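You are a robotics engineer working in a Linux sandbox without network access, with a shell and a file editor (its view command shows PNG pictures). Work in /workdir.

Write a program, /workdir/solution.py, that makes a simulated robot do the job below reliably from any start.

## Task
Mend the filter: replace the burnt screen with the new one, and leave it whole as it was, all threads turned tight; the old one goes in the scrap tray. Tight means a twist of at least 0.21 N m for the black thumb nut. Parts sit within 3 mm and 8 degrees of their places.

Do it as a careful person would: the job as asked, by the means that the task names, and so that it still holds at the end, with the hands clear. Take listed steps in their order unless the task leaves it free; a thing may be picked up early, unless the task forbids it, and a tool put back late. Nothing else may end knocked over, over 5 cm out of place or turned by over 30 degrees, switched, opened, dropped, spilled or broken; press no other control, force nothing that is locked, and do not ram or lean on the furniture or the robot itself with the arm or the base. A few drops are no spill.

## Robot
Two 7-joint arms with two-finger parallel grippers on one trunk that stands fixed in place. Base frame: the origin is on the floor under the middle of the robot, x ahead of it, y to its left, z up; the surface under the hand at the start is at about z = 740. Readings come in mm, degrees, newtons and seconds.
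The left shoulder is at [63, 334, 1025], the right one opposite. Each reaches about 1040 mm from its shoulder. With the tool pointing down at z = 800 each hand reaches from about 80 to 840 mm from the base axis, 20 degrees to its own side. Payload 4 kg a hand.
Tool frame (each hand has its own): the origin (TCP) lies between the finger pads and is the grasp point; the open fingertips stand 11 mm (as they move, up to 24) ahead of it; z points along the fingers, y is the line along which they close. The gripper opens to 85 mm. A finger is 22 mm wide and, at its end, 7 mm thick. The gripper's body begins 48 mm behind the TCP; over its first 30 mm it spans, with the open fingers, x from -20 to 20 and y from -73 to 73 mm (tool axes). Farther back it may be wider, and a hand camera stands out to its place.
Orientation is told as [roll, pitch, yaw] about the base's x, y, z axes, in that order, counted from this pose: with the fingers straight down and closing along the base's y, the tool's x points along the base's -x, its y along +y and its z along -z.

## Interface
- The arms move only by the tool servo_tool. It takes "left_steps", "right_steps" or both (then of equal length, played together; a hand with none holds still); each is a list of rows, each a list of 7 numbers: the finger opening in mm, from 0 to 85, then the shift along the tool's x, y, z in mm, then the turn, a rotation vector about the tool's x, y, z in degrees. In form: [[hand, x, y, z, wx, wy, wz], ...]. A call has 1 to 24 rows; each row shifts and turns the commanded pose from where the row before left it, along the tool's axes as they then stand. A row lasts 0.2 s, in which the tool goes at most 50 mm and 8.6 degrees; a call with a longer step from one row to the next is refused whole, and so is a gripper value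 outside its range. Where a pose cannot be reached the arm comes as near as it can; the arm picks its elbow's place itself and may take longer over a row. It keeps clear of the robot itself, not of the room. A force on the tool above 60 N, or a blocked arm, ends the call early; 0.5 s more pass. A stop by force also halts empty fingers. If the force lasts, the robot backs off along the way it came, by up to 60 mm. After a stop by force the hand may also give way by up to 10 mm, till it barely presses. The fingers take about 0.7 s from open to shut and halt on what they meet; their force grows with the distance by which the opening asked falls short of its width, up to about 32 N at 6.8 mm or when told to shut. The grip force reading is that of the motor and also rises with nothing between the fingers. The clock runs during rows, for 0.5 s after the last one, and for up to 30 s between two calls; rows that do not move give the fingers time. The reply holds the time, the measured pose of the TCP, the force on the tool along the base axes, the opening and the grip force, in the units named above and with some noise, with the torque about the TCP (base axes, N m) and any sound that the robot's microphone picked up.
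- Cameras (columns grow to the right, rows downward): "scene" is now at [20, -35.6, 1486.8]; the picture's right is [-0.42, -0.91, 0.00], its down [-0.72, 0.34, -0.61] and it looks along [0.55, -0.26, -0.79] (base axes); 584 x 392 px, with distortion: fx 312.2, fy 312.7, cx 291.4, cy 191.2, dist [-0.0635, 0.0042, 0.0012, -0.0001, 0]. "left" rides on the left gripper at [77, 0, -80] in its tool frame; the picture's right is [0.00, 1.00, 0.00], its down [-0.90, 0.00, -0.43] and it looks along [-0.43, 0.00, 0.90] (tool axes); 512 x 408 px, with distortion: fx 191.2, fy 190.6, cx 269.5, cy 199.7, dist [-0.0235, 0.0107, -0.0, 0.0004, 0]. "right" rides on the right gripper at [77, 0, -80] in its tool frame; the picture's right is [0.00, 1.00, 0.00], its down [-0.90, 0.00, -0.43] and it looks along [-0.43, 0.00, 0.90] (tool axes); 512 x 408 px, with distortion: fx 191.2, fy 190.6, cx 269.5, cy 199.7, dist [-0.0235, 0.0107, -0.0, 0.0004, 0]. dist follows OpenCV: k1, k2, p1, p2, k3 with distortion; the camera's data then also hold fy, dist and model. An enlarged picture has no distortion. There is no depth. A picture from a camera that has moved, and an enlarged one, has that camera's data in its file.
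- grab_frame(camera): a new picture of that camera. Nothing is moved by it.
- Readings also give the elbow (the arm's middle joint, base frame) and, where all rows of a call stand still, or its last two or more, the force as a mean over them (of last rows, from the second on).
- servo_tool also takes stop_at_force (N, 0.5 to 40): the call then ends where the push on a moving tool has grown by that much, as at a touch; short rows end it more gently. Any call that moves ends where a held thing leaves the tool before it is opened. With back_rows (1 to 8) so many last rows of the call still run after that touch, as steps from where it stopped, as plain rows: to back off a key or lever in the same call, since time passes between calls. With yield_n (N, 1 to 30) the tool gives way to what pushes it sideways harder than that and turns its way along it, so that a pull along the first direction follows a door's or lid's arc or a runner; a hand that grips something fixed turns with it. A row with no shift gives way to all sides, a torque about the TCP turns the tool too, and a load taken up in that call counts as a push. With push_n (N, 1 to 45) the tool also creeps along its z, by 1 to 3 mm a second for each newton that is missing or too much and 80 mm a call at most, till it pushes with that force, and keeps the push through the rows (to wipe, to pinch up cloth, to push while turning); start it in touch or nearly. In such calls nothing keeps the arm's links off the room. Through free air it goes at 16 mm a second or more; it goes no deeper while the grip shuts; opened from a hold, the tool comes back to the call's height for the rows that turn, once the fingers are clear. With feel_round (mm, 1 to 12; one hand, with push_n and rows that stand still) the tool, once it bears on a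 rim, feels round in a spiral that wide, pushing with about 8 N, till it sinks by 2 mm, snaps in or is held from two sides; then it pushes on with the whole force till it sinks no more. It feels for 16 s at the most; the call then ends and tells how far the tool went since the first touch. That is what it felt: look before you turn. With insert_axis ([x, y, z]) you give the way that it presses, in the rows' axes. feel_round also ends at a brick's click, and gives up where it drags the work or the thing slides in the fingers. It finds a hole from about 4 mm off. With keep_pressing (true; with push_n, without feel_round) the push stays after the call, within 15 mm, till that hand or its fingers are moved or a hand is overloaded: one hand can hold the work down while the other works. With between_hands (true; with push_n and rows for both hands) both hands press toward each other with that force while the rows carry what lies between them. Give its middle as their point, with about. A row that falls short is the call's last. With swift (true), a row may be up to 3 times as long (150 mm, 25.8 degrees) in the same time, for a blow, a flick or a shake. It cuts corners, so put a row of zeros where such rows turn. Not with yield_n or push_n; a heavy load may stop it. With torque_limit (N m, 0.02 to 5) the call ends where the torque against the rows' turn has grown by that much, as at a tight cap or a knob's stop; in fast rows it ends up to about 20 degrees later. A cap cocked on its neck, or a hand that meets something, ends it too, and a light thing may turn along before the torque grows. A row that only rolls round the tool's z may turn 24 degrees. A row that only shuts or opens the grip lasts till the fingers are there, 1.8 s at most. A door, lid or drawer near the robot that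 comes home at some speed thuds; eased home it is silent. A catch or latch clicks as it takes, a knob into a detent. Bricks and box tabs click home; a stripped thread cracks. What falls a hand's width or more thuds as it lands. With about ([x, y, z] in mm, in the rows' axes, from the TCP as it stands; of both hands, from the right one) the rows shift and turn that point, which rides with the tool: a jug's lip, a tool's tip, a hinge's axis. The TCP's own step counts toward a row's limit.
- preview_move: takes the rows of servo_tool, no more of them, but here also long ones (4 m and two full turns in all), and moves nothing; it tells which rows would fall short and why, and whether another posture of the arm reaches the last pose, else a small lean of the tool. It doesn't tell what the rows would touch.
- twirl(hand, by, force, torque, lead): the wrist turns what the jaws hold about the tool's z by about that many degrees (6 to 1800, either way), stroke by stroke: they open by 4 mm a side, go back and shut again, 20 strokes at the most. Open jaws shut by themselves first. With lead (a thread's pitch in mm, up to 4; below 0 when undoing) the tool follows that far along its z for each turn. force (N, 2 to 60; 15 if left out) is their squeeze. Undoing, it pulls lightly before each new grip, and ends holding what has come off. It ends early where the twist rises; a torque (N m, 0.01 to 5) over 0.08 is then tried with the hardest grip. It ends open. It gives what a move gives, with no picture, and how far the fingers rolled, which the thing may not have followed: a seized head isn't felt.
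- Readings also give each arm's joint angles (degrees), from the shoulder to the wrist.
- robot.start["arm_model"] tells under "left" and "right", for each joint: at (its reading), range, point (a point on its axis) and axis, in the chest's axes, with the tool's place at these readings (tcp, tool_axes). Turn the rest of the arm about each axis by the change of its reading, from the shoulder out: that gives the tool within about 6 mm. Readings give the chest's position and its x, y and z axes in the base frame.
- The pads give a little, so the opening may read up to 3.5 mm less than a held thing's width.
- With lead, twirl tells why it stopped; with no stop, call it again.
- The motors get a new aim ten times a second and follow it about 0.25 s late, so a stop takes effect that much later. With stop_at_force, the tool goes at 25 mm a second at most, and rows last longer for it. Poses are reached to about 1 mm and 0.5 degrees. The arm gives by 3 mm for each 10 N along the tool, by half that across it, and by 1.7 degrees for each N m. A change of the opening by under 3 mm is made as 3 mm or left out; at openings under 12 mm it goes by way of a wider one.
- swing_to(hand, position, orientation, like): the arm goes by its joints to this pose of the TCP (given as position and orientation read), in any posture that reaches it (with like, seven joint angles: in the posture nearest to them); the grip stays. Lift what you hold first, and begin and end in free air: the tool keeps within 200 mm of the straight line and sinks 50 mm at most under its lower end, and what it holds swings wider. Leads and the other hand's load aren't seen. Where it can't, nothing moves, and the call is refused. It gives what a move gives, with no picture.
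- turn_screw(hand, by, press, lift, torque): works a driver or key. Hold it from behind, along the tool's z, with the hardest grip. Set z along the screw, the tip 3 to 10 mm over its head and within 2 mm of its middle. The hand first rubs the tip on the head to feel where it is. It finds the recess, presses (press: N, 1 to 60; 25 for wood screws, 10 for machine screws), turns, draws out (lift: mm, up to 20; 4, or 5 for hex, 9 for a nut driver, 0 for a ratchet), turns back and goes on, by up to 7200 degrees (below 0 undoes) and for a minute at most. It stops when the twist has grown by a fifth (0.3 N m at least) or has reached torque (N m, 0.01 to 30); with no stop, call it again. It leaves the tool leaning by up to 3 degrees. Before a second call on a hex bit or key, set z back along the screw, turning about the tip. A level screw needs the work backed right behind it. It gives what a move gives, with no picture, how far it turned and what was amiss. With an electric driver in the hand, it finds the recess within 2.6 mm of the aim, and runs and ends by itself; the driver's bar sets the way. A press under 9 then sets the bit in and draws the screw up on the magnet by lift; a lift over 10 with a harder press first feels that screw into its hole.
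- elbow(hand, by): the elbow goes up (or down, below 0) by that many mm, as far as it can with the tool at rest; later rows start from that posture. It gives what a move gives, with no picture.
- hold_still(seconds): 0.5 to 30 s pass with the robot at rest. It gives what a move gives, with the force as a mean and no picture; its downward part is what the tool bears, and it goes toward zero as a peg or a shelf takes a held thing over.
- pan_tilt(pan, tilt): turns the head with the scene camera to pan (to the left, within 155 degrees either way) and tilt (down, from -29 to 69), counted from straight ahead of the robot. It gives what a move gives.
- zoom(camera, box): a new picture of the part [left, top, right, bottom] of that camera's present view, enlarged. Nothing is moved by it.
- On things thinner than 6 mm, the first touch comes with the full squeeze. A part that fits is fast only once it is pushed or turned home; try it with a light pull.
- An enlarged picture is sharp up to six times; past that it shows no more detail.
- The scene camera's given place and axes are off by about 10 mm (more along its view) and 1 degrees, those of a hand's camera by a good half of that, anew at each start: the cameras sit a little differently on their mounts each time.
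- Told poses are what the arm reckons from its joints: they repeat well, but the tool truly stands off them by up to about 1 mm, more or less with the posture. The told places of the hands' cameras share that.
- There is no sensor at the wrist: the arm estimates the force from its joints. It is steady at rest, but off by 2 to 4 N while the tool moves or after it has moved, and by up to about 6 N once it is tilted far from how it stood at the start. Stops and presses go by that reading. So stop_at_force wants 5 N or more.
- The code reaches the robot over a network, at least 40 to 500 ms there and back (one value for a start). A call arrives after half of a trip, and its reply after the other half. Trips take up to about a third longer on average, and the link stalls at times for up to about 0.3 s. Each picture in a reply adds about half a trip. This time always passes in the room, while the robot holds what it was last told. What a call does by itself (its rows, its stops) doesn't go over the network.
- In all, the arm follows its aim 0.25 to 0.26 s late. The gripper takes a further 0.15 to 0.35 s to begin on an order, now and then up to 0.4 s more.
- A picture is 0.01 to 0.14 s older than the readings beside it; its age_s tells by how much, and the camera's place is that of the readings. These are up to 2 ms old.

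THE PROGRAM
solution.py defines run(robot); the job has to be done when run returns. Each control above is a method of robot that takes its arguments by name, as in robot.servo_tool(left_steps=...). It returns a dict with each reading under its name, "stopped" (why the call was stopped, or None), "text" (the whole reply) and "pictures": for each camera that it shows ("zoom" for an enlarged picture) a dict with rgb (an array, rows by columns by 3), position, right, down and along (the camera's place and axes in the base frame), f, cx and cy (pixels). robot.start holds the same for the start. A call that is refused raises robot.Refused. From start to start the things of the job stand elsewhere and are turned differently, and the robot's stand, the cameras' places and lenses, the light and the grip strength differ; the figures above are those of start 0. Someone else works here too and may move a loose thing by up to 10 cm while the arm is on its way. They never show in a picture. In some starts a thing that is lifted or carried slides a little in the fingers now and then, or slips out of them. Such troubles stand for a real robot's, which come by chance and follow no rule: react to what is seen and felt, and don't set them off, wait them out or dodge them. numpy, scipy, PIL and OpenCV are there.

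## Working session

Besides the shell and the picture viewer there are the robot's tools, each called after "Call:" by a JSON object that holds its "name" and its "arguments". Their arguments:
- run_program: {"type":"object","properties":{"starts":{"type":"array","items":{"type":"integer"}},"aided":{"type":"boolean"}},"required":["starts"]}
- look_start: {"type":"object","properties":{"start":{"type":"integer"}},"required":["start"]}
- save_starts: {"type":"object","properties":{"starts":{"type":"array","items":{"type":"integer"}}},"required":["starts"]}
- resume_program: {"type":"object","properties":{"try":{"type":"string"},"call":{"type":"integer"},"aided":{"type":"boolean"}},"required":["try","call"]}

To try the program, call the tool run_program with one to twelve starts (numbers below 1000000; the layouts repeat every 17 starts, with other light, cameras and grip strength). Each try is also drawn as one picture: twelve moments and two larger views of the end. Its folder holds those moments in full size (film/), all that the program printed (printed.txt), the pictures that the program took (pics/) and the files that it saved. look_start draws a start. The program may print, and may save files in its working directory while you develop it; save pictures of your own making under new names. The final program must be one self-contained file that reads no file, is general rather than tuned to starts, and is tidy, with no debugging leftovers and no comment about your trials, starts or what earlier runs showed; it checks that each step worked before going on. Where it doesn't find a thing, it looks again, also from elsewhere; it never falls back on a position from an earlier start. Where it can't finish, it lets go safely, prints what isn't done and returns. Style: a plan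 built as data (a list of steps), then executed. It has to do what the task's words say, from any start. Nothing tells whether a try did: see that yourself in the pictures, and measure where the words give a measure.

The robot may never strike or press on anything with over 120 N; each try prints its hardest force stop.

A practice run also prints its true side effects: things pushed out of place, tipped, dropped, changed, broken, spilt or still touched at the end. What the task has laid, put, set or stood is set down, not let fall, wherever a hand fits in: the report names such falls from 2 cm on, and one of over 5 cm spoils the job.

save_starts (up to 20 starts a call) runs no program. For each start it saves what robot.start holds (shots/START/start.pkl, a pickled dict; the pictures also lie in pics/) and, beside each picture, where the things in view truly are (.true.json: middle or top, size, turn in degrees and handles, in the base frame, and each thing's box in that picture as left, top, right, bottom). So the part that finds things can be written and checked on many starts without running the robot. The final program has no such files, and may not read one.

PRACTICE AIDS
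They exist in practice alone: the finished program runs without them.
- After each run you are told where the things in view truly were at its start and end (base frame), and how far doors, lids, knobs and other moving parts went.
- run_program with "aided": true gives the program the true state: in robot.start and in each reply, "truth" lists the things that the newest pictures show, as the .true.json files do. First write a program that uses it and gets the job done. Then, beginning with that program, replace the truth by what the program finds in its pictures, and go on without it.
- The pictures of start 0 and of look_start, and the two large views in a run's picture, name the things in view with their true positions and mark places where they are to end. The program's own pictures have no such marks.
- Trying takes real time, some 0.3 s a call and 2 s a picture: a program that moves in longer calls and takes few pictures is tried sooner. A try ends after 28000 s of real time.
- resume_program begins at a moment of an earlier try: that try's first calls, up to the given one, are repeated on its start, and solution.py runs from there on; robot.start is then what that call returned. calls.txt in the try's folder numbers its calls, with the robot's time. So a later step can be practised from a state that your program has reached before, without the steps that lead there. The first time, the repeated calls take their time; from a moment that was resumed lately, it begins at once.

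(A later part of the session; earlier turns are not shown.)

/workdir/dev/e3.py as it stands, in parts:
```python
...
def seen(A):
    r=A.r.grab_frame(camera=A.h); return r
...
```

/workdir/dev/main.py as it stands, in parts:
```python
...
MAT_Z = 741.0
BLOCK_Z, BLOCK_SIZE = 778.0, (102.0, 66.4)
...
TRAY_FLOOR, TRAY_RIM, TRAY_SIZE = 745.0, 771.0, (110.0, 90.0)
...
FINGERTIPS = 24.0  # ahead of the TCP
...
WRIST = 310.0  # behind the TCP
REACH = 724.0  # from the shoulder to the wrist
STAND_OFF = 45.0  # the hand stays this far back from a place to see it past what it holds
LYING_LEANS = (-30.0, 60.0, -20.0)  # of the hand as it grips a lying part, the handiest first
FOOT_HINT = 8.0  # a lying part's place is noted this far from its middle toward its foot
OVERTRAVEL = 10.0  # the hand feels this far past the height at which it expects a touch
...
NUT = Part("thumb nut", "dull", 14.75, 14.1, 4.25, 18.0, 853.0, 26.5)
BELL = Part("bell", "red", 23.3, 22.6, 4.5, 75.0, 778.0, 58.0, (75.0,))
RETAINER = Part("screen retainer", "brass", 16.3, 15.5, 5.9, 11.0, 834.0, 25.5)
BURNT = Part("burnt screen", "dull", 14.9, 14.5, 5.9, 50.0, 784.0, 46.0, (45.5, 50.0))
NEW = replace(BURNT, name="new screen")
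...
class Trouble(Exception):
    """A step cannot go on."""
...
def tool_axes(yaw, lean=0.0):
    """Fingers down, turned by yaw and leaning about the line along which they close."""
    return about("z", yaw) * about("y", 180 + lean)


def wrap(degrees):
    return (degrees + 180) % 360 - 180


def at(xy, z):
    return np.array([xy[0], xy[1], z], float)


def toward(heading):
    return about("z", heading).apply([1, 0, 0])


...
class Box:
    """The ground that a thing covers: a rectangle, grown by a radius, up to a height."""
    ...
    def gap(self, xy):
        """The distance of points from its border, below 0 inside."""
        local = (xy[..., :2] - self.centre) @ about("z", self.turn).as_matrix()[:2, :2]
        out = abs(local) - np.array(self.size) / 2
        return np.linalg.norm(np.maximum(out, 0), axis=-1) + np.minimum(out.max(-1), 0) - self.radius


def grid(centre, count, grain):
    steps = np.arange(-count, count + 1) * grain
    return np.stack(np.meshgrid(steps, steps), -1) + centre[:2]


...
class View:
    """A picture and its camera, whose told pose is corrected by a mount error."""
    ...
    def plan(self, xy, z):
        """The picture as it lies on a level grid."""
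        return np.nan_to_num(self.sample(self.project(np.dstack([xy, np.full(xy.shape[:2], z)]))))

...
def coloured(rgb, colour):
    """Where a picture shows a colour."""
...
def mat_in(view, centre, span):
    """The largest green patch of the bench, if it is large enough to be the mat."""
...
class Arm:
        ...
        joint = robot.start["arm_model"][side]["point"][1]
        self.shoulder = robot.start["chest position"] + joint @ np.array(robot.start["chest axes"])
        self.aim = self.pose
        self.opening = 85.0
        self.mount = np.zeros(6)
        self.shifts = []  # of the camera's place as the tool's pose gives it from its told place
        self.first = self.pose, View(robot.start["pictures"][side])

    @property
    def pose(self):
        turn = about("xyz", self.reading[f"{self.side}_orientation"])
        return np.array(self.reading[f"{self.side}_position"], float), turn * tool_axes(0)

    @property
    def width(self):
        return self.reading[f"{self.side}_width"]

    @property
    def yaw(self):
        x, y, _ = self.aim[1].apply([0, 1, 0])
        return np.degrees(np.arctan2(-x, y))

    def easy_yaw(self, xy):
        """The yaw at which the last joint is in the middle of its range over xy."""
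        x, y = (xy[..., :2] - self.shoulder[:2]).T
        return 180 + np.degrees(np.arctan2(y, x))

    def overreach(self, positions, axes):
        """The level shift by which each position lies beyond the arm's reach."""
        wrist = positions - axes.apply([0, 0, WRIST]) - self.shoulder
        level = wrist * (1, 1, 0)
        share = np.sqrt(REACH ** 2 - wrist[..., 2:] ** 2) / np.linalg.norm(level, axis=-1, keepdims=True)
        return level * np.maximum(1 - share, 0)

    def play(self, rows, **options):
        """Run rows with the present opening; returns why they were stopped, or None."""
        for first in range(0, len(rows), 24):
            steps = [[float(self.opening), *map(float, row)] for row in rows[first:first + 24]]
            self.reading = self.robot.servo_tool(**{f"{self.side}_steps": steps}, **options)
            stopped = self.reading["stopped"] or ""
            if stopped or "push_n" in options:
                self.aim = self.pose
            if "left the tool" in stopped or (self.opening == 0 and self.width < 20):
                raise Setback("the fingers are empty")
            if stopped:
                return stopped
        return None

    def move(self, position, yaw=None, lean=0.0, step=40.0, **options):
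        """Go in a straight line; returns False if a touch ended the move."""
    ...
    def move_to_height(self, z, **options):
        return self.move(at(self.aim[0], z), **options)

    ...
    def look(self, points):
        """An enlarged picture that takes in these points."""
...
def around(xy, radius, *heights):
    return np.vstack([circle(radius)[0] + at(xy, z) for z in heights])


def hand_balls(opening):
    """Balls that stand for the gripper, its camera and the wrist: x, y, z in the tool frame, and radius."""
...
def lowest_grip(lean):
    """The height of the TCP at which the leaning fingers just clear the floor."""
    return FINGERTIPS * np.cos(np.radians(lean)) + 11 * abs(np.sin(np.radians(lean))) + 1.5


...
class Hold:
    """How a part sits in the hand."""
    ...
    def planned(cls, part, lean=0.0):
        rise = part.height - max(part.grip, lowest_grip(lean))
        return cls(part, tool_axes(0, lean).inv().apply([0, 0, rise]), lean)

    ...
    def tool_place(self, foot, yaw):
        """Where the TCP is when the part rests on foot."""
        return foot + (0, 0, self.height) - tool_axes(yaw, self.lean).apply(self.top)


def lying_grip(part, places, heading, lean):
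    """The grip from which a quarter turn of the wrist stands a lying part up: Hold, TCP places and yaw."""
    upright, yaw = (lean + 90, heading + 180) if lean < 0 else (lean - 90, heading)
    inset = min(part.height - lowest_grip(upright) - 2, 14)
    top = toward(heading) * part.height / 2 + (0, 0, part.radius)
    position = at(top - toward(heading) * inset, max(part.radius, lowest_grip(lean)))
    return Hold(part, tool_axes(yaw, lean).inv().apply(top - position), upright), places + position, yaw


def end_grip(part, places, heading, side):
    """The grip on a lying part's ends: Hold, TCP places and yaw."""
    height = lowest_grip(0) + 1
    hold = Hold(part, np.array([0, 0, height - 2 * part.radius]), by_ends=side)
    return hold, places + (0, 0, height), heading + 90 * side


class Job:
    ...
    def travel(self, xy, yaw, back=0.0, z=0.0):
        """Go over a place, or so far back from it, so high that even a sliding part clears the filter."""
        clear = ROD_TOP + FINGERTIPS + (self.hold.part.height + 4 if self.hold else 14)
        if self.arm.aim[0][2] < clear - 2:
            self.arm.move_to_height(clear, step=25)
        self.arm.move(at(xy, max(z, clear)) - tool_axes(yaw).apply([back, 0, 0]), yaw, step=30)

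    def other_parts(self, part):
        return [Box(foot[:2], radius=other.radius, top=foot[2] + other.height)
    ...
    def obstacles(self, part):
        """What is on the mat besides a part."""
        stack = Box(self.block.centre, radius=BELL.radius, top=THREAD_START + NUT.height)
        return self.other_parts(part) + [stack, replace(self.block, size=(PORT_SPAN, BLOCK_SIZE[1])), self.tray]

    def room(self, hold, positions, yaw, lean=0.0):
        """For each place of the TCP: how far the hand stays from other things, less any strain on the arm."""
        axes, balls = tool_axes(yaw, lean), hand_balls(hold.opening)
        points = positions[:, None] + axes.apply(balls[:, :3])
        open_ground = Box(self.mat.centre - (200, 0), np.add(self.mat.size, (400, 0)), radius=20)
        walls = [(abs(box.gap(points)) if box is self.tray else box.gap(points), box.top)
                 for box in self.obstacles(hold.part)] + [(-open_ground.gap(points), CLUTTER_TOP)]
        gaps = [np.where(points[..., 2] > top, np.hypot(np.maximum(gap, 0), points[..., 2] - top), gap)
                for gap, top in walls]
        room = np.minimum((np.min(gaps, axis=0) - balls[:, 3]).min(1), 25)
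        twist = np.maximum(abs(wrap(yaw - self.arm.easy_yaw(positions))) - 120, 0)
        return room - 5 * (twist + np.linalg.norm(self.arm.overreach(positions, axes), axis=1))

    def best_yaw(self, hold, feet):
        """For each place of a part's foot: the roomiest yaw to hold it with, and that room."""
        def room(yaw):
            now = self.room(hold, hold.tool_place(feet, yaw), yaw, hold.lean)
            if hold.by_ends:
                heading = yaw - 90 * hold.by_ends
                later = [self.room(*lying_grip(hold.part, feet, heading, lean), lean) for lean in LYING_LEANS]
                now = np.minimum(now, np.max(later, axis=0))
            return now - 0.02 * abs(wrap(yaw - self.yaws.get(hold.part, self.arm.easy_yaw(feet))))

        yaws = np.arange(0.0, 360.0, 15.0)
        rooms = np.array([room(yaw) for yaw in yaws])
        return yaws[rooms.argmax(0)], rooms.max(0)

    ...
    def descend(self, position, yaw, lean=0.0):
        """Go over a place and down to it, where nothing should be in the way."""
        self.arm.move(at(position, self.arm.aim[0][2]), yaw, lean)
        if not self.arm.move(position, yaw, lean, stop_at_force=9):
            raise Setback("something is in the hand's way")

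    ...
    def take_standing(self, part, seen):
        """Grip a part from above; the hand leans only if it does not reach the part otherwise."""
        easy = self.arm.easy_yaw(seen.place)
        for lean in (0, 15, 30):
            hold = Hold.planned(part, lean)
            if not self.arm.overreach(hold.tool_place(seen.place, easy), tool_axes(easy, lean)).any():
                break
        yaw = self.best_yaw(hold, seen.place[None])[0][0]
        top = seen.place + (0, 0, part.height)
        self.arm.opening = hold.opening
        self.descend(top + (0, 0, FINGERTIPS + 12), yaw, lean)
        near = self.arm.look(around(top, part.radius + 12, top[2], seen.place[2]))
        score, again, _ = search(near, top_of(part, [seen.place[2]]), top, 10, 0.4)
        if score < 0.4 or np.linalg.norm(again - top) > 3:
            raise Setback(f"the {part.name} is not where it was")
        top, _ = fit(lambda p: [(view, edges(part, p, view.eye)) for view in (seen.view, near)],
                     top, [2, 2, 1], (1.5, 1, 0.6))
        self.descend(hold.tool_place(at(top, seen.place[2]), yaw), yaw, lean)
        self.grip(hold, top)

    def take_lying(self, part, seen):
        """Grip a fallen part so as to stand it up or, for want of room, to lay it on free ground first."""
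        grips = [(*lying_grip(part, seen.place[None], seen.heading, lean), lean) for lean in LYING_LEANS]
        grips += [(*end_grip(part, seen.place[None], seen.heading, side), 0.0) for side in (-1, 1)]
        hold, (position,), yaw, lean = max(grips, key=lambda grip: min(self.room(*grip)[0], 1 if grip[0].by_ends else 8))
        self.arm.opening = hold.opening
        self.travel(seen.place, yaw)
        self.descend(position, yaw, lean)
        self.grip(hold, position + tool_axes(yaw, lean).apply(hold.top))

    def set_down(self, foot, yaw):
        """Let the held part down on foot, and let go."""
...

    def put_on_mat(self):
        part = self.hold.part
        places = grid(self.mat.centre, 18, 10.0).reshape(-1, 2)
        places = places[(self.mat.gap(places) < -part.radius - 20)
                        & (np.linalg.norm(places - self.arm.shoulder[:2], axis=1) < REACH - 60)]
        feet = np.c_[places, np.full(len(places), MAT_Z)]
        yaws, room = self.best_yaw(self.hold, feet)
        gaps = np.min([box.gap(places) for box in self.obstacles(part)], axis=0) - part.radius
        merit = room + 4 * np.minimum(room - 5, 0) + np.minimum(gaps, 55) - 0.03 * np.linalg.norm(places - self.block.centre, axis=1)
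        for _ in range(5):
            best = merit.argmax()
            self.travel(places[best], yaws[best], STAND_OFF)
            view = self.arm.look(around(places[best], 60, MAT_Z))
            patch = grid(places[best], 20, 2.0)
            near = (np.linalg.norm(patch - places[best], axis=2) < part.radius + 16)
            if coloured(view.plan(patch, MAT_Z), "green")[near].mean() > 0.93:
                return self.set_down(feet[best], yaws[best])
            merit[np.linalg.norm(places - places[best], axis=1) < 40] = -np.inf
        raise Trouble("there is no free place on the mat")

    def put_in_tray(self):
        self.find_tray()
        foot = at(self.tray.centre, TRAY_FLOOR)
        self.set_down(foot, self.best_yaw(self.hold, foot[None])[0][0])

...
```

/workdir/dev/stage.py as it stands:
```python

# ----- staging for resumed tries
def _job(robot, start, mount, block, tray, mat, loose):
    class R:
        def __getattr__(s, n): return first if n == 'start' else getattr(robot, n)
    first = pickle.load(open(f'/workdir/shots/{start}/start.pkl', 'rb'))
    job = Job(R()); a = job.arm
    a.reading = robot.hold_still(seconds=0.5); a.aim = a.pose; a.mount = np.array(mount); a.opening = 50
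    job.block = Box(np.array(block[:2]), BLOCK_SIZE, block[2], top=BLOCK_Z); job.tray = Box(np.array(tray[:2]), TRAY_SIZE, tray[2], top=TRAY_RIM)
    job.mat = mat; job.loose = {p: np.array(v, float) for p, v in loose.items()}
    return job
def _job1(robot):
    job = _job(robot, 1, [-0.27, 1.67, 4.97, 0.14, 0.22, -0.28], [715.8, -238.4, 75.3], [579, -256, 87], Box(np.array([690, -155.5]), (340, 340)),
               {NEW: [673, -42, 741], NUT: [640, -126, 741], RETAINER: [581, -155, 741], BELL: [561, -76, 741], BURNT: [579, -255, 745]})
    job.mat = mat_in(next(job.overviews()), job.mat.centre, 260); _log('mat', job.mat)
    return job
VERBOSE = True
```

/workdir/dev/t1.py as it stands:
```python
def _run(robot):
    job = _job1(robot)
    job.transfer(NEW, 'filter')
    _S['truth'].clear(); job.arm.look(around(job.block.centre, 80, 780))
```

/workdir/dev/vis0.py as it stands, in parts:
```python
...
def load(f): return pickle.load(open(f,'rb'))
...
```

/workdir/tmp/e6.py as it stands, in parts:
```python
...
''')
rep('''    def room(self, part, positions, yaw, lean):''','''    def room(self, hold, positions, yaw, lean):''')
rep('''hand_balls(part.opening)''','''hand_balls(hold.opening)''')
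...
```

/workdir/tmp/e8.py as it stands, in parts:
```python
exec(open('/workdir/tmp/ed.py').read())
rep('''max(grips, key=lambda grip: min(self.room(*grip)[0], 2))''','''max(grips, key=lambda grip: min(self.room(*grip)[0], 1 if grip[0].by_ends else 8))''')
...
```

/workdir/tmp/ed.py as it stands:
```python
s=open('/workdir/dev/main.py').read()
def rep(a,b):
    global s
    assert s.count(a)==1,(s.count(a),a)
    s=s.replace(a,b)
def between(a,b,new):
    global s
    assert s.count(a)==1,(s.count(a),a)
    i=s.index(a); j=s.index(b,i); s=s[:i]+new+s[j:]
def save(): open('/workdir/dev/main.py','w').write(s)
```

```bash
cd /workdir && python - <<'EOF'
exec(open('/workdir/tmp/ed.py').read())
rep('''LYING_LEANS = (-30.0, 60.0, -20.0)  # of the hand as it grips a lying part, the handiest first
''','''LYING_LEAN = -30.0  # of the hand as it grips a lying part
''')
rep('''    def play(self, rows, **options):
''','''    def strain(self, positions, yaw, lean):
        """How far each pose lies outside those that the arm takes with ease and with its elbow up."""
        turn = wrap(yaw - self.easy_yaw(positions))
        offset = WRIST * np.sin(np.radians(lean))  # of the wrist from straight over the TCP
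        excess = [np.linalg.norm(self.overreach(positions, tool_axes(yaw, lean)), axis=1),
                  abs(turn) - 120,  # the last joint nears its stop,
                  8 * lean - np.linalg.norm((positions - self.shoulder)[:, :2], axis=1),  # and so it does close in
                  offset * np.sin(np.radians(turn)) - 20,  # the elbow swings out if the wrist goes right
                  offset * np.cos(np.radians(turn)) - 160]  # or far in
        return np.maximum(excess, 0).sum(0)

    def play(self, rows, **options):
''')
rep('''            if "left the tool" in stopped or''','''            if "arm on something" in stopped:
                raise Trouble("the arm meets something")
            if "left the tool" in stopped or''')
rep('''    def easy_yaw(self, xy):
''','''    @property
    def leaning(self):
        return self.aim[1].apply([0, 0, 1])[2] > -np.cos(np.radians(10))

    def easy_yaw(self, xy):
''')
between('def lying_grip(part, places, heading, lean):','def end_grip(','''def lying_grip(part, places, heading):
    """The grip from which a quarter turn of the hand stands a lying part up: Hold, TCP places, yaw and lean."""
    yaw, upright = heading + 180, LYING_LEAN + 90
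    inset = min(part.height - lowest_grip(upright) - 2, 14)
    top = toward(heading) * part.height / 2 + (0, 0, part.radius)
    position = at(top - toward(heading) * inset, max(part.radius, lowest_grip(LYING_LEAN)))
    hold = Hold(part, tool_axes(yaw, LYING_LEAN).inv().apply(top - position), upright)
    return hold, places + position, yaw, LYING_LEAN


''')
rep('''"""The grip on a lying part's ends: Hold, TCP places and yaw."""''','''"""The grip on a lying part's ends: Hold, TCP places, yaw and lean."""''')
rep('''    return hold, places + (0, 0, height), heading + 90 * side
''','''    return hold, places + (0, 0, height), heading + 90 * side, 0.0
''')
rep('''            self.arm.move_to_height(clear, step=25)
''','''            self.arm.move_to_height(clear, step=25)
        if self.arm.leaning:
            self.arm.move(self.arm.aim[0], self.arm.yaw)
''')
rep('''    def room(self, hold, positions, yaw, lean=0.0):''','''    def room(self, hold, positions, yaw, lean):''')
rep('''        axes, balls = tool_axes(yaw, lean), hand_balls(hold.opening)
        points = positions[:, None] + axes.apply(balls[:, :3])
''','''        balls = hand_balls(hold.opening)
        points = positions[:, None] + tool_axes(yaw, lean).apply(balls[:, :3])
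''')
between('''        room = np.minimum((np.min(gaps, axis=0) - balls[:, 3]).min(1), 25)''','''    def best_yaw(''','''        room = (np.min(gaps, axis=0) - balls[:, 3]).min(1)
        return np.minimum(room, 25) - 5 * self.arm.strain(positions, yaw, lean)

''')
rep('''                heading = yaw - 90 * hold.by_ends
                later = [self.room(*lying_grip(hold.part, feet, heading, lean), lean) for lean in LYING_LEANS]
                now = np.minimum(now, np.max(later, axis=0))
''','''                now = np.minimum(now, self.room(*lying_grip(hold.part, feet, yaw - 90 * hold.by_ends)))
''')
between('''        grips = [(*lying_grip(part, seen.place[None]''','''        self.arm.opening = hold.opening
        self.travel(seen.place, yaw)''','''        grips = [lying_grip(part, seen.place[None], seen.heading)]
        if self.room(*grips[0]) < 1:
            grips += [end_grip(part, seen.place[None], seen.heading, side) for side in (-1, 1)]
        hold, (position,), yaw, lean = max(grips, key=lambda grip: self.room(*grip))
''')
rep('''        self.arm.opening = hold.opening
        self.descend(top + (0, 0, FINGERTIPS + 12), yaw, lean)
''','''        self.arm.opening = hold.opening
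        self.travel(top, yaw)
        self.descend(top + (0, 0, FINGERTIPS + 12), yaw, lean)
''')
rep('''        merit = room + 4 * np.minimum(room - 5, 0) + np.minimum(gaps, 55) - 0.03 * np.linalg.norm(places - self.block.centre, axis=1)
''','''        way = np.linalg.norm(places - self.block.centre, axis=1)
        merit = room + 4 * np.minimum(room - 5, 0) + np.minimum(gaps, 55) - 0.03 * way
''')
save()
EOF
cat tmp/pk.py; cat dev/main.py dev/harness.py dev/stage.py dev/t1.py > solution.py
```

```text
import sys,json,pickle,types,glob,time,numpy as np
sys.path.insert(0,'/workdir/dev'); from main import *
np.set_printoptions(precision=0,suppress=True,linewidth=200)
for st in range(17):
    start=pickle.load(open(f'/workdir/shots/{st}/start.pkl','rb')); j=Job(types.SimpleNamespace(start=start))
    T={}
    for f in glob.glob(f'/workdir/shots/{st}/pics/*.true.json'):
        d=json.load(open(f)); d=d if isinstance(d,list) else d.get('things',d)
        for t in d:
            if 'centre' in t: T[t['name']]=t
    j.mat=mat_in(View(start['pictures']['scene']),np.array([600.,-100.]),500)
    b,t,n=T['glue filter base'],T['scrap tray'],T['new screen']
    j.block=Box(np.array(b['centre'][:2]),BLOCK_SIZE,b['yaw'],top=BLOCK_Z); j.tray=Box(np.array(t['centre'][:2]),TRAY_SIZE,t['yaw'],top=TRAY_RIM); j.loose[NEW]=at(n['centre'],741)
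    def spot(hold):
        part=hold.part
        places = grid(j.mat.centre, 18, 10.0).reshape(-1, 2)
        places = places[(j.mat.gap(places) < -part.radius - 20)& (np.linalg.norm(places - j.arm.shoulder[:2], axis=1) < REACH - 60)]
        feet = np.c_[places, np.full(len(places), MAT_Z)]
        yaws, room = j.best_yaw(hold, feet)
        gaps = np.min([box.gap(places) for box in j.obstacles(part)], axis=0) - part.radius
        merit = room + 4*np.minimum(room-5,0) + np.minimum(gaps, 55) - 0.03 * np.linalg.norm(places - j.block.centre, axis=1)
        i=merit.argmax(); return feet[i],yaws[i],room[i],gaps[i]
    out=f'{st} mat {np.array(j.mat.size)} new {j.best_yaw(Hold.planned(NEW),j.loose[NEW][None])[1][0]:.0f} park'
    for p in (NUT,BELL,RETAINER):
        f,y,r,g=spot(Hold.planned(p)); j.loose[p]=f; j.yaws[p]=y; out+=f' {r:.0f}/{g:.0f}'
    j.loose[BURNT]=at(j.tray.centre,745); out+=f' tray {j.best_yaw(Hold.planned(BURNT),j.loose[BURNT][None])[1][0]:.0f}'
    t0=time.time()
    for p in (NEW,BELL):
        out+=' | '+p.name[:3]
        for h in [lying_grip(p,0,0,l)[0] for l in LYING_LEANS]+[end_grip(p,np.zeros(3),0,1)[0]]:
            f,y,r,g=spot(h); out+=f' {r:.0f}/{g:.0f}'
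    print(out,round(time.time()-t0,1))
```

Call:
{"name": "resume_program", "arguments": {"try": "011_start1", "call": 126, "aided": true}}

```text
start 1: the program ran to its end; ended at 442 s after 35 calls; force stops 0; side effects: gf screen is still touched; picture: runs/018_start1/film.png
truly, at the start (base frame, mm): glue filter base middle [716.0, -238.0, 804.0], turned -105.0 degrees; new screen middle [673.0, -42.0, 766.0], turned -82.0 degrees; filter bell middle [716.0, -238.0, 815.0], turned -105.0 degrees; black thumb nut middle [716.0, -238.0, 862.0], turned -105.0 degrees; scrap tray top [579.0, -256.0, 745.0], turned -93.0 degrees; yellow port cap middle [535.0, -375.0, 749.0], turned -90.0 degrees; yellow port cap middle [535.0, -430.0, 749.0], turned -90.0 degrees; yellow port cap middle [590.0, -375.0, 749.0], turned -90.0 degrees; yellow port cap middle [590.0, -430.0, 749.0], turned -90.0 degrees; scrap tray middle [579.0, -256.0, 756.0], turned -93.0 degrees; tub middle [590.0, 170.0, 765.0], turned -90.0 degrees; glue manifold middle [715.0, -405.0, 763.0], turned 180.0 degrees; towel middle [806.0, 153.0, 758.0], its own corners [[789.0, 156.0, 741.0], [780.0, 84.0, 743.0], [758.0, 94.0, 749.0], [826.0, 267.0, 741.0]], 24% lying open
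truly, at the end (base frame, mm): glue filter base middle [716.0, -238.0, 804.0], turned -105.0 degrees; new screen middle [582.0, -335.0, 933.0], turned -168.0 degrees; screen retainer middle [581.0, -155.0, 746.0], turned -38.0 degrees; filter bell middle [561.0, -76.0, 778.0], turned -98.0 degrees; black thumb nut middle [640.0, -126.0, 750.0], turned -128.0 degrees; burnt screen middle [579.0, -255.0, 770.0], turned -68.0 degrees; scrap tray top [579.0, -256.0, 745.0], turned -93.0 degrees; yellow port cap middle [590.0, -375.0, 749.0], turned -90.0 degrees; yellow port cap middle [535.0, -375.0, 749.0], turned -90.0 degrees; scrap tray middle [579.0, -256.0, 756.0], turned -93.0 degrees; yellow port cap middle [590.0, -430.0, 749.0], turned -90.0 degrees; yellow port cap middle [535.0, -430.0, 749.0], turned -90.0 degrees; glue manifold middle [715.0, -405.0, 763.0], turned 180.0 degrees; test record slip middle [525.0, 440.0, 881.0], its own corners [[475.0, 474.0, 880.0], [475.0, 406.0, 881.0], [575.0, 406.0, 880.0], [575.0, 474.0, 880.0]], 100% lying open; test record slip middle [529.0, 512.0, 881.0], its own corners [[479.0, 546.0, 880.0], [479.0, 478.0, 880.0], [579.0, 478.0, 880.0], [579.0, 546.0, 880.0]], 100% lying open; rubber stamp middle [640.0, 455.0, 918.0], turned -90.0 degrees
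~~~^^^^^^^^^^^^^^^
  File "solution.py", line 1149, in _run
    job.transfer(NEW, 'filter')
    ~~~~~~~~~~~~^^^^^^^^^^^^^^^
  File "solution.py", line 1080, in w
    try: r = fn(*a, **k)
             ~~^^^^^^^^^
  File "solution.py", line 987, in transfer
    put()
    ~~~^^
  File "solution.py", line 1080, in w
    try: r = fn(*a, **k)
             ~~^^^^^^^^^
  File "solution.py", line 904, in put_on_filter
    self.put_on_mat()
    ~~~~~~~~~~~~~~~^^
  File "solution.py", line 1080, in w
    try: r = fn(*a, **k)
             ~~^^^^^^^^^
  File "solution.py", line 879, in put_on_mat
    raise Trouble("there is no free place on the mat")
<run_path>.Trouble: there is no free place on the mat
```

```bash
cd /workdir && sed 's/servo_tool {}//; s/F \[[^]]*\] w [0-9.]*//; s/  */ /g' runs/018_start1/log.txt | grep -v "< search\|< fit" | cut -c1-150 | head -80
```

```text
 398.3 #1 . hold_still {'seconds': 0.5} [673.4, -41.8, 826.7] [0.0, -0.1, -150.0] j [25.1, 62.9, 0.1, 41.9, -0.1, 75.3, 5.0] E [401.0, -176.1, 1216.9]
 399.9 #2 . [673.1, -42.1, 905.0] [0.0, 0.1, -150.0] j [25.1, 59.7, 0.1, 34.5, -0.1, 85.8, 4.9] E [390.9, -180.9, 1236.9] 
 402.0 #3 . [674.5, -156.4, 1040.5] [-0.2, 0.2, -179.8] j [16.6, 51.3, 4.5, 27.1, -3.7, 101.3, -14.4] E [377.0, -241.0, 1286.9] 
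 402.0 #4 T base [716.0, -238.0, 804.0] yaw -105.0 tilt 0 foot 741.0 | new [680.0, -138.0, 756.0] yaw -177.0 tilt 90 foot 741.0 | ring [581.0, -155.0,
 402.0 #4 mat Box(centre=array([ 690. , -155.5]), size=(np.float64(354.0), np.float64(354.0)), turn=0.0, radius=0.0, top=741.0)
 402.0 #4 > transfer new screen, filter
 402.0 #4 > find_part new screen
 402.0 #4 > sight new screen, [673. -42.]
 404.2 #5 . [633.5, -64.7, 905.1] [0.2, -0.2, -150.1] j [24.3, 51.1, -1.3, 52.6, 1.2, 76.5, 4.6] E [361.1, -200.0, 1288.9] 
 405.5 #7 . [672.7, -42.6, 904.9] [0.2, -0.2, -150.1] j [24.9, 60.0, -0.8, 33.8, 0.9, 86.4, 4.5] E [393.0, -181.9, 1234.9] 
 406.9 #9 . [633.5, -64.5, 905.2] [0.1, 0.4, -150.1] j [24.2, 50.6, -1.4, 53.6, 1.2, 75.4, 4.5] E [359.1, -202.0, 1292.0] 
 409.0 #11 . [675.0, -156.3, 1040.3] [0.0, 0.1, 180.0] j [16.6, 51.9, 4.5, 26.1, -3.6, 102.0, -14.7] E [379.0, -239.9, 1283.9] 
 409.0 #12 > sight new screen, [ 598. -154.5]
 412.0 #13 . [586.6, -197.6, 905.5] [-0.2, 0.3, -105.0] j [7.6, 39.1, -11.0, 77.7, 7.3, 64.0, 55.5] E [323.1, -300.2, 1352.1] 
 413.4 #15 . [598.2, -154.3, 903.8] [0.2, -0.1, -105.0] j [12.5, 42.0, -10.6, 72.2, 8.0, 66.4, 51.3] E [334.9, -274.2, 1338.0] 
 414.8 #17 . [586.0, -198.5, 905.0] [0.3, -0.1, -105.1] j [7.8, 38.9, -10.9, 78.1, 7.8, 63.5, 55.0] E [321.9, -299.9, 1353.2] 
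 414.8 #18 > sight new screen, [ 680. -137.5]
 418.2 #19 . [637.3, -125.1, 905.4] [-0.1, -0.2, 164.8] j [24.1, 48.0, 10.8, 59.4, -8.5, 73.5, -29.6] E [347.9, -207.0, 1306.1] 
 418.2 #20 < sight -> seen[ 679.79 -137.7 741. ]/93.64877249441408
 418.2 #20 < find_part -> seen[ 679.79 -137.7 741. ]/273.64877249441406
 418.2 #20 > take_lying new screen, seen[ 679.79 -137.7 741. ]/273.64877249441406
 419.7 #21 . [679.9, -138.3, 904.5] [0.0, -0.1, -176.5] j [19.4, 54.0, 6.7, 46.7, -5.5, 79.7, -11.0] E [383.0, -221.9, 1272.0] 
 420.7 #22 . [679.8, -138.1, 904.7] [0.0, -0.1, -176.0] j [19.4, 53.9, 6.6, 46.8, -5.4, 79.6, -10.5] E [383.0, -221.9, 1272.0] 
 427.0 #23 . servo_tool {'stop_at_force': 9} [680.2, -137.6, 768.4] [0.0, -0.1, -176.0] j [19.4, 61.8, 5.8, 55.9, -5.8, 62.7, -10.0] E [412.0, -211.9,
 427.0 #23 > grip hold(new screen,[ 0. 0. -3.3],0.0,-1), [ 679.79 -137.7 770.8 ]
 428.7 #24 . [680.3, -137.7, 768.4] [0.1, -0.1, -176.4] j [19.5, 61.8, 5.9, 55.9, -5.9, 62.7, -10.3] E [411.9, -210.9, 1223.0] 
 428.7 #24 < hold [-0.51 -0. -2.4 ]
 428.7 #24 > put_on_filter 
 428.7 #24 > put_on_mat 
 431.3 #25 . [679.7, -137.9, 944.7] [0.0, -0.1, -176.4] j [19.1, 52.9, 6.2, 41.6, -5.0, 85.8, -11.4] E [379.1, -225.2, 1278.1] 
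 435.4 #26 . [652.2, -217.5, 944.3] [-0.2, -0.3, -45.0] j [2.2, 46.4, -20.0, 57.5, 15.0, 78.3, 115.5] E [363.0, -324.0, 1316.2] 
 435.4 #27 T new [652.0, -217.0, 932.0] yaw -75.0 tilt 90 foot 917.0
 437.1 #28 . [571.3, -229.1, 944.8] [0.1, -0.1, -74.9] j [2.4, 34.4, -14.8, 79.2, 9.0, 67.5, 87.0] E [296.3, -326.0, 1373.0] 
 437.1 #29 T new [571.0, -229.0, 932.0] yaw -73.0 tilt 90 foot 917.0
 438.4 #30 . [601.6, -198.5, 945.0] [0.1, -0.1, -74.8] j [5.9, 39.1, -14.5, 70.4, 9.6, 71.6, 84.9] E [323.0, -308.1, 1352.1] 
 438.4 #31 T new [602.0, -198.0, 933.0] yaw -66.0 tilt 90 foot 918.0
 440.1 #32 . [582.4, -294.9, 945.4] [0.0, 0.2, -60.3] j [-7.1, 35.3, -18.6, 78.2, 11.3, 68.5, 107.3] E [298.9, -366.0, 1369.0] 
 440.1 #33 T new [582.0, -295.0, 933.0] yaw -164.0 tilt 90 foot 918.0
 441.4 #34 . [582.4, -334.9, 945.1] [-0.1, 0.2, -60.3] j [-11.5, 35.2, -18.6, 78.4, 11.2, 68.4, 111.6] E [295.0, -384.0, 1370.0] 
 441.4 #35 T new [582.0, -335.0, 933.0] yaw -166.0 tilt 90 foot 918.0
 441.4 #35 ! put_on_mat Trouble there is no free place on the mat
 441.4 #35 ! put_on_filter Trouble there is no free place on the mat
 441.4 #35 ! transfer Trouble there is no free place on the mat
 441.4 #35 Traceback (most recent call last):
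 File "solution.py", line 1126, in run
 try: _run(_Proxy(robot))
 ~~~~^^^^^^^^^^^^^^^
 File "solution.py", line 1149, in _run
 job.transfer(NEW, 'filter')
 ~~~~~~~~~~~~^^^^^^^^^^^^^^^
 File "solution.py", line 1080, in w
 try: r = fn(*a, **k)
 ~~^^^^^^^^^
 File "solution.py", line 987, in transfer
 put()
 ~~~^^
 File "solution.py", line 1080, in w
 try: r = fn(*a, **k)
 ~~^^^^^^^^^
 File "solution.py", line 904, in put_on_filter
 self.put_on_mat()
 ~~~~~~~~~~~~~~~^^
 File "solution.py", line 1080, in w
 try: r = fn(*a, **k)
 ~~^^^^^^^^^
 File "solution.py", line 879, in put_on_mat
 raise Trouble("there is no free place on the mat")
<run_path>.Trouble: there is no free place on the mat

 441.4 #35 real 96.64478754997253
```

```bash
cd /workdir && python - <<'EOF'
exec(open('/workdir/tmp/ed.py').read())
between('''    def strain(self, positions, yaw, lean):''','''    def play(self, rows''','''    def strain(self, positions, yaw, lean):
        """How far each pose lies outside those that the arm takes with ease and with its elbow up."""
        axes, turn = tool_axes(yaw, lean), wrap(yaw - self.easy_yaw(positions))
        hand, wrist = (np.linalg.norm((points - self.shoulder)[:, :2], axis=1)
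                       for points in (positions, positions - axes.apply([0, 0, WRIST])))
        rightward = WRIST * np.sin(np.radians(lean)) * np.sin(np.radians(turn))
        excess = [np.linalg.norm(self.overreach(positions, axes), axis=1),
                  abs(turn) - 120, 8 * lean - hand,  # the last joint nears its stop
                  rightward - 10, 6 * lean - wrist]  # the elbow swings out to the side
        return np.maximum(excess, 0).sum(0)

''')
rep('''                now = np.minimum(now, self.room(*lying_grip(hold.part, feet, yaw - 90 * hold.by_ends)))
''','''                later = self.room(*lying_grip(hold.part, feet, yaw - 90 * hold.by_ends))
                now = np.minimum(now, np.maximum(later, later / 50))
''')
between('''        grips = [lying_grip(part, seen.place[None], seen.heading)]''','''        self.arm.opening = hold.opening
        self.travel(seen.place, yaw)''','''        lie = part, seen.place[None], seen.heading
        grips = lying_grip(*lie), end_grip(*lie, 1), end_grip(*lie, -1)
        hold, (position,), yaw, lean = max(grips, key=lambda grip: min(self.room(*grip)[0], 1))
''')
between('''    def put_on_mat(self):''','''    def put_in_tray(self):''','''    def free_places(self, hold):
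        """Places on the mat for a held part, each with a yaw: the best first, and well apart."""
        feet = np.c_[grid(self.mat.centre, 18, 10.0).reshape(-1, 2), np.full(37 ** 2, MAT_Z)]
        gaps = np.min([box.gap(feet) for box in self.obstacles(hold.part)], axis=0) - hold.width / 2
        free = ((gaps > 5) & (self.mat.gap(feet) < -hold.width / 2 - 20)
                & (np.linalg.norm((feet - self.arm.shoulder)[:, :2], axis=1) < REACH - 60))
        feet, gaps = feet[free], gaps[free]
        yaws, room = self.best_yaw(hold, feet)
        way = np.linalg.norm(feet[:, :2] - self.block.centre, axis=1)
        merit = room + 4 * np.minimum(room - 5, 0) + np.minimum(gaps, 55) - 0.03 * way
        merit[room < -8] = -np.inf
        while merit.max() > -np.inf:
            best = merit.argmax()
            yield feet[best], yaws[best]
            merit[np.linalg.norm(feet - feet[best], axis=1) < 40] = -np.inf

    def put_on_mat(self):
        for foot, yaw in self.free_places(self.hold):
            self.travel(foot, yaw, STAND_OFF)
            view = self.arm.look(around(foot, 60, MAT_Z))
            patch = grid(foot, 20, 2.0)
            near = np.linalg.norm(patch - foot[:2], axis=2) < self.hold.part.radius + 16
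            if coloured(view.plan(patch, MAT_Z), "green")[near].mean() > 0.93:
                return self.set_down(foot, yaw)
        raise Trouble("there is no free place on the mat")

''')
save()
EOF
cat > tmp/pk.py <<'EOF'
import sys,json,pickle,types,glob,time,numpy as np
sys.path.insert(0,'/workdir/dev'); from main import *
np.set_printoptions(precision=0,suppress=True,linewidth=200)
from multiprocessing import Pool
def one(st):
    rng=np.random.default_rng(st)
    start=pickle.load(open(f'/workdir/shots/{st}/start.pkl','rb')); j=Job(types.SimpleNamespace(start=start))
    T={}
    for f in glob.glob(f'/workdir/shots/{st}/pics/*.true.json'):
        d=json.load(open(f)); d=d if isinstance(d,list) else d.get('things',d)
        for t in d:
            if 'centre' in t: T[t['name']]=t
    j.mat=mat_in(View(start['pictures']['scene']),np.array([600.,-100.]),500)
    b,t,n=T['glue filter base'],T['scrap tray'],T['new screen']
    j.block=Box(np.array(b['centre'][:2]),BLOCK_SIZE,b['yaw'],top=BLOCK_Z); j.tray=Box(np.array(t['centre'][:2]),TRAY_SIZE,t['yaw'],top=TRAY_RIM); j.loose[NEW]=at(n['centre'],741)
    def spot(hold):
        r=next(j.free_places(hold),None)
        if r is None: return None
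        f,y=r; return f,y,j.room(hold,hold.tool_place(f[None],y),y,hold.lean)[0]
    out=f'{st} park'
    for p in (NUT,BELL,RETAINER):
        f,y,r=spot(Hold.planned(p)); j.loose[p]=f; j.yaws[p]=y; out+=f' {r:.0f}'
    j.loose[BURNT]=at(j.tray.centre,745)
    for p in (NEW,BELL):
        out+=' | '+p.name[:3]
        s=spot(lying_grip(p,0,0)[0]); out+=' stand '+('NONE' if s is None else f'{s[2]:.0f} d{wrap(s[1]-j.arm.easy_yaw(s[0])):.0f}')+':'
        for k in range(4):
            while True:
                place=at(j.loose[p][:2]+rng.uniform(-90,90,2),741)
                if min(b.gap(place) for b in j.obstacles(p))>p.height/2+3 and j.mat.gap(place)<-20 and np.linalg.norm((place-j.arm.shoulder)[:2])<660: break
            h=rng.uniform(0,360); o=' '
            for n in range(4):
                lie=p,place[None],h
                grips=lying_grip(*lie),end_grip(*lie,1),end_grip(*lie,-1)
                g=max(grips,key=lambda g:min(j.room(*g)[0],1)); o+=f'{"dpm"[[x is g for x in grips].index(True)]}{j.room(*g)[0]:.0f}'
                if not g[0].by_ends: break
                s=spot(g[0])
                if s is None: o+='NONE'; break
                place,h=s[0],s[1]-90*g[0].by_ends
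            out+=o
    return out
for o in Pool(6).map(one,range(17)): print(o)
EOF
nproc; time python tmp/pk.py
```

```text
2
0 park 25 25 25 | new stand 22 d-61: p8d20 m-0p11d20 m-7p11d20 p-6d20 | bel stand 20 d-29: p-29d11 p-21d11 p5d11 p-14d11
1 park 25 25 17 | new stand 7 d-52: m1p2p18p18 p10p18p18p18 m18p2p18p18 p-14p18p18p18 | bel stand 25 d-53: p-15d17 m8p-0d17 d25 p25d17
2 park 25 25 25 | new stand 19 d-75: m5p20d17 p9d17 p8d17 p15d17 | bel stand 25 d-25: m11p25d23 m6p25d23 p21d23 p2d23
3 park 25 25 25 | new stand 5 d-95: p7d9 p-16d9 d2 m-10d10 | bel stand 18 d-110: p25d25 p20d25 m-14d8 p8d25
4 park 25 25 25 | new stand 15 d0: m4d9 m1d9 p25p4p4p4 p-5p4p4p4 | bel stand 10 d-114: d-20 p-6d21 p25d21 m19p17d21
5 park 25 25 25 | new stand 8 d-86: p3p3p3p3 p-7p3p3p3 p12p3p3p3 p-4p3p3p3 | bel stand 25 d-40: p-39d25 m15p25d25 p25d25 m4p25d25
6 park 25 25 20 | new stand 13 d-3: p7d9 p0d9 p17d9 p-1d9 | bel stand 24 d-55: d9 m-3p25d6 d7 p-5d6
7 park 25 25 23 | new stand 18 d-90: p-7p7p7p7 p13p7p7p7 p23p7p7p7 p-15p7p7p7 | bel stand 25 d-53: p7d14 m18d10 p12d14 p-6d14
8 park 25 25 25 | new stand 22 d-61: p22d21 p6d21 m19d22 p13d21 | bel stand 22 d-13: m11d7 p-12d25 m-16d7 d-27
9 park 25 25 22 | new stand 12 d-48: p2p6p6p6 m-8p25p6p6 p-19p6p6p6 m-3p25p6p6 | bel stand 25 d-53: m-0d3 m-1d3 m25d3 m-6d3
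10 park 25 25 25 | new stand 22 d-53: m-12p7p6p6 m12p7p6p6 p10p6p6p6 m-2p7p6p6 | bel stand 25 d-45: m-10d8 p8d25 p20d25 p7d25
11 park 25 25 25 | new stand 7 d-36: p1d11 p9d11 m3d11 p25d11 | bel stand 8 d-98: p25d25 p3d25 m25d10 p8d25
12 park 25 25 25 | new stand 12 d-65: p-8d4 m-3p-0d4 p-8d4 m-24p-0d4 | bel stand 25 d-32: m-6p25d10 p-2d10 p-12d10 m-2p25d10
13 park 25 25 25 | new stand 12 d-45: p-9d13 p-15d13 p7d13 m25p25d13 | bel stand 25 d-48: m9d15 p-4d23 m8d15 m22d15
14 park 25 25 25 | new stand 22 d-57: m-6d13 p22d13 p14d13 m-16d13 | bel stand 25 d-5: p3d13 m25p-0d13 m0p-0d13 m-37p-0d13
15 park 25 25 25 | new stand 25 d-15: m18p25d8 m25p25d8 p-13d8 d8 | bel stand 21 d-54: m-4m6m6m6 p24p3p3p3 m-14m6m6m6 d-8
16 park 25 25 25 | new stand 9 d-77: p15d5 m-10d10 p-36d5 p12d5 | bel stand 25 d-54: m-6p10d25 p-9d25 p-8d25 p2d25
real	0m12.533s
user	0m24.136s
sys	0m0.283s
```

```bash
cd /workdir && python - <<'EOF'
exec(open('/workdir/tmp/ed.py').read())
rep('''                now = np.minimum(now, np.maximum(later, later / 50))
''','''                now = np.minimum(now, np.where(later > 2, later, later / 100 - 5))
''')
rep('''        merit[room < -8] = -np.inf
''','''        merit[room < -12] = -np.inf
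''')
save()
EOF
time python tmp/pk.py
```

```text
0 park 25 25 25 | new stand 22 d-61: p8d20 m-0p11d20 m-7p11d20 p-6d20 | bel stand 20 d-29: p-29d11 p-21d11 p5d11 p-14d11
1 park 25 25 17 | new stand 7 d-52: m1d0 p10p18p18p18 m18d0 p-14p18p18p18 | bel stand 25 d-53: p-15d17 m8p-0d17 d25 p25d17
2 park 25 25 25 | new stand 19 d-75: m5d3 p9d17 p8d17 p15d17 | bel stand 25 d-25: m11p25d23 m6p25d23 p21d23 p2d23
3 park 25 25 25 | new stand 5 d-95: p7d9 p-16d9 d2 m-10d10 | bel stand 18 d-110: p25d25 p20d25 m-14d8 p8d25
4 park 25 25 25 | new stand 15 d0: m4d9 m1d9 p25p4p4p4 p-5p4p4p4 | bel stand 10 d-114: d-20 p-6d21 p25d21 m19d6
5 park 25 25 25 | new stand 8 d-86: p3d4 p-7d4 p12d4 p-4d4 | bel stand 25 d-40: p-39d25 m15p25d25 p25d25 m4p25d25
6 park 25 25 20 | new stand 13 d-3: p7d9 p0d9 p17d9 p-1d9 | bel stand 24 d-55: d9 m-3p25d6 d7 p-5d6
7 park 25 25 23 | new stand 18 d-90: p-7p7p7p7 p13p7p7p7 p23p7p7p7 p-15p7p7p7 | bel stand 25 d-53: p7d14 m18d10 p12d14 p-6d14
8 park 25 25 25 | new stand 22 d-61: p22d21 p6d21 m19d22 p13d21 | bel stand 22 d-13: m11d7 p-12d25 m-16d7 d-27
9 park 25 25 22 | new stand 12 d-48: p2d5 m-8d12 p-19d5 m-3d12 | bel stand 25 d-53: m-0d3 m-1d3 m25d3 m-6d3
10 park 25 25 25 | new stand 22 d-53: m-12p7p6p6 m12p7p6p6 p10p6p6p6 m-2p7p6p6 | bel stand 25 d-45: m-10d8 p8d25 p20d25 p7d25
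11 park 25 25 25 | new stand 7 d-36: p1d11 p9d11 m3d11 p25d11 | bel stand 8 d-98: p25d25 p3d25 m25d10 p8d25
12 park 25 25 25 | new stand 12 d-65: p-8d4 m-3d7 p-8d4 m-24d7 | bel stand 25 d-32: m-6p25d10 p-2d10 p-12d10 m-2p25d10
13 park 25 25 25 | new stand 12 d-45: p-9d13 p-15d13 p7d13 m25d3 | bel stand 25 d-48: m9d15 p-4d23 m8d15 m22d15
14 park 25 25 25 | new stand 22 d-57: m-6d13 p22d13 p14d13 m-16d13 | bel stand 25 d-5: p3d13 m25p-0d13 m0p-0d13 m-37p-0d13
15 park 25 25 25 | new stand 25 d-15: m18p25d8 m25p25d8 p-13d8 d8 | bel stand 21 d-54: m-4m6m6m6 p24p3p3p3 m-14m6m6m6 d-8
16 park 25 25 25 | new stand 9 d-77: p15d5 m-10d10 p-36d5 p12d5 | bel stand 25 d-54: m-6p-2d25 p-9d25 p-8d25 p2d25
real	0m10.741s
user	0m20.716s
sys	0m0.210s
```

```bash
cd /workdir && for l in 20 25; do sed -i "s/^LYING_LEAN = -[0-9]*.0/LYING_LEAN = -$l.0/" dev/main.py; echo == $l; python tmp/pk.py | cut -d'|' -f2,3; done
```

```text
== 20
 new stand -8 d-80: p8d20 m-0d8 m-7d8 d-2 | bel stand 9 d-44: p-29d23 p-21d23 p5d23 p-14d23
 new stand 8 d-63: m1d1 p10d2 m18d1 p-14d2 | bel stand 25 d-54: d-3 m8d4 d25 p25d17
 new stand 12 d-75: m5d14 p9d14 p8d14 p15d14 | bel stand 25 d-71: m11d8 m6d8 d4 p2d25
 new stand 9 d-63: p7d5 d-2 d9 m-10d12 | bel stand 7 d-64: p25d25 p20d25 m-14d16 d5
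 new stand -1 d-71: m4d12 m1d12 p25d13 p-5d13 | bel stand 12 d-63: d-4 d-2 p25d23 m19d2
 new stand 7 d-100: p3d4 p-7d4 p12d4 d-2 | bel stand 17 d-52: d-15 m15d5 p25d7 m4d5
 new stand 4 d-60: p7d6 p0d6 p17d6 p-1d6 | bel stand 7 d-46: d9 m-3d8 d17 p-5d9
 new stand 6 d-60: d-2 p13d2 p23d2 d-2 | bel stand 18 d-91: p7d16 m18d10 d3 d2
 new stand -5 d-61: p22d25 p6d25 m19d25 p13d25 | bel stand 9 d-43: m11d5 p-12d15 m-16d5 d-23
 new stand 11 d-48: p2d6 m-8d7 d-4 m-3d7 | bel stand 7 d-32: m-0d9 m-1d9 m25d9 m-6d9
 new stand 11 d-83: m-12d6 m12d6 p10d6 m-2d6 | bel stand 8 d-81: m-10d15 p8d25 p20d25 d3
 new stand 14 d-49: p1d6 p9d6 m3d12 p25d6 | bel stand 7 d-51: p25d25 p3d25 m25d5 p8d25
 new stand 13 d-51: d2 m-3d8 p-8d5 m-24d8 | bel stand 23 d-62: m-6d16 p-2d14 p-12d14 m-2d16
 new stand 11 d-46: p-9d6 d-1 p7d6 m25d13 | bel stand 7 d-29: m9d13 p-4d25 m8d13 m22d13
 new stand 5 d-53: m-6d14 p22d14 p14d14 m-16d14 | bel stand 25 d-35: p3d7 m25d9 m0d9 m-37d9
 new stand 13 d-29: m18d9 m25d9 d-2 d10 | bel stand 14 d-54: m-4d6 p24d3 m-14d6 d-9
 new stand 1 d-63: d10 m-10d16 d-6 p12d16 | bel stand 23 d-43: m-6d8 p-9d24 d-6 p2d24
== 25
 new stand 24 d-59: p8d14 m-0p19d14 m-7p19d14 p-6d14 | bel stand 12 d-30: p-29d5 p-21d5 p5d5 p-14d5
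 new stand 6 d-52: m1d1 p10p18p18p18 m18d1 p-14p18p18p18 | bel stand 25 d-53: d-11 m8d3 d25 p25d17
 new stand 15 d-75: m5d11 p9d11 p8d11 p15d11 | bel stand 25 d-71: m11d9 m6d9 p21d25 p2d25
 new stand 7 d-79: p7d12 d-11 d6 m-10d12 | bel stand 13 d-64: p25d25 p20d25 m-14d9 d3
 new stand 7 d-71: m4d8 m1d8 p25d5 p-5d5 | bel stand 24 d-55: d-11 p-6d22 p25d22 m19d6
 new stand 8 d-86: p3d5 p-7d5 p12d5 p-4d5 | bel stand 19 d-55: d-17 m15p25d8 p25d8 m4p25d8
 new stand 12 d-73: p7d9 p0d9 p17d9 p-1d9 | bel stand 7 d-117: d9 m-3p25d8 d11 p-5d8
 new stand 13 d-90: p-7p7p7p7 p13p7p7p7 p23p7p7p7 d-11 | bel stand 17 d-55: p7d9 m18d11 p12d9 p-6d9
 new stand 7 d-46: p22d24 p6d24 m19d19 p13d24 | bel stand 12 d-28: m11d10 p-12d9 m-16d10 d-25
 new stand 11 d-48: p2d8 m-8d15 d-11 m-3d15 | bel stand 25 d-85: m-0d5 m-1d5 m25d5 m-6d5
 new stand 13 d-83: m-12d7 m12d7 p10d7 m-2d7 | bel stand 25 d-46: m-10d11 p8d25 p20d25 p7d25
 new stand 14 d-49: p1d11 p9d11 m3d11 p25d11 | bel stand 10 d-37: p25d25 p3d25 m25d13 p8d25
 new stand 12 d-65: d-7 m-3d8 p-8d5 m-24d8 | bel stand 24 d-32: m-6p25d12 p-2d12 p-12d12 m-2p25d12
 new stand 11 d-45: p-9d8 p-15d8 p7d8 m25d4 | bel stand 25 d-48: m9d10 p-4d25 m8d10 m22d10
 new stand 10 d-40: m-6d14 p22d14 p14d14 m-16d14 | bel stand 25 d-21: p3d17 m25d2 m0d2 m-37d2
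 new stand 17 d-29: m18d4 m25d4 d-11 d10 | bel stand 21 d-54: m-4d3 p24d3 m-14d3 d-8
 new stand 7 d-76: p15d6 m-10d10 d-11 p12d6 | bel stand 13 d-56: m-6d3 p-9d25 d-6 p2d25
```

```bash
cd /workdir && for l in 22; do sed -i "s/^LYING_LEAN = -[0-9]*.0/LYING_LEAN = -$l.0/" dev/main.py; echo == $l; python tmp/pk.py | cut -d'|' -f2; done; cat dev/main.py dev/harness.py dev/stage.py dev/t1.py > solution.py
```

```text
== 22
 new stand 8 d-46: p8d17 m-0d4 m-7d4 d-6 
 new stand 6 d-52: m1d1 p10d3 m18d1 p-14d3 
 new stand 13 d-75: m5d11 p9d11 p8d11 p15d11 
 new stand 11 d-63: p7d6 d-6 d8 m-10d9 
 new stand 6 d-70: m4d9 m1d9 p25d14 p-5d14 
 new stand 8 d-86: p3d7 p-7d7 p12d7 p-4d7 
 new stand 8 d-72: p7d9 p0d9 p17d9 p-1d9 
 new stand 6 d-60: d-6 p13p7p7p7 p23p7p7p7 d-6 
 new stand 9 d-47: p22d25 p6d25 m19d25 p13d25 
 new stand 11 d-48: p2d3 m-8d7 d-6 m-3d7 
 new stand 12 d-83: m-12d7 m12d7 p10d7 m-2d7 
 new stand 14 d-49: p1d5 p9d5 m3d11 p25d5 
 new stand 9 d-65: d-1 m-3d8 p-8d5 m-24d8 
 new stand 11 d-46: p-9d11 p-15d11 p7d11 m25d7 
 new stand 9 d-53: m-6d14 p22d14 p14d14 m-16d14 
 new stand 15 d-29: m18d7 m25d7 d-6 d10 
 new stand 7 d-61: d5 m-10d14 d-6 p12d14 
```

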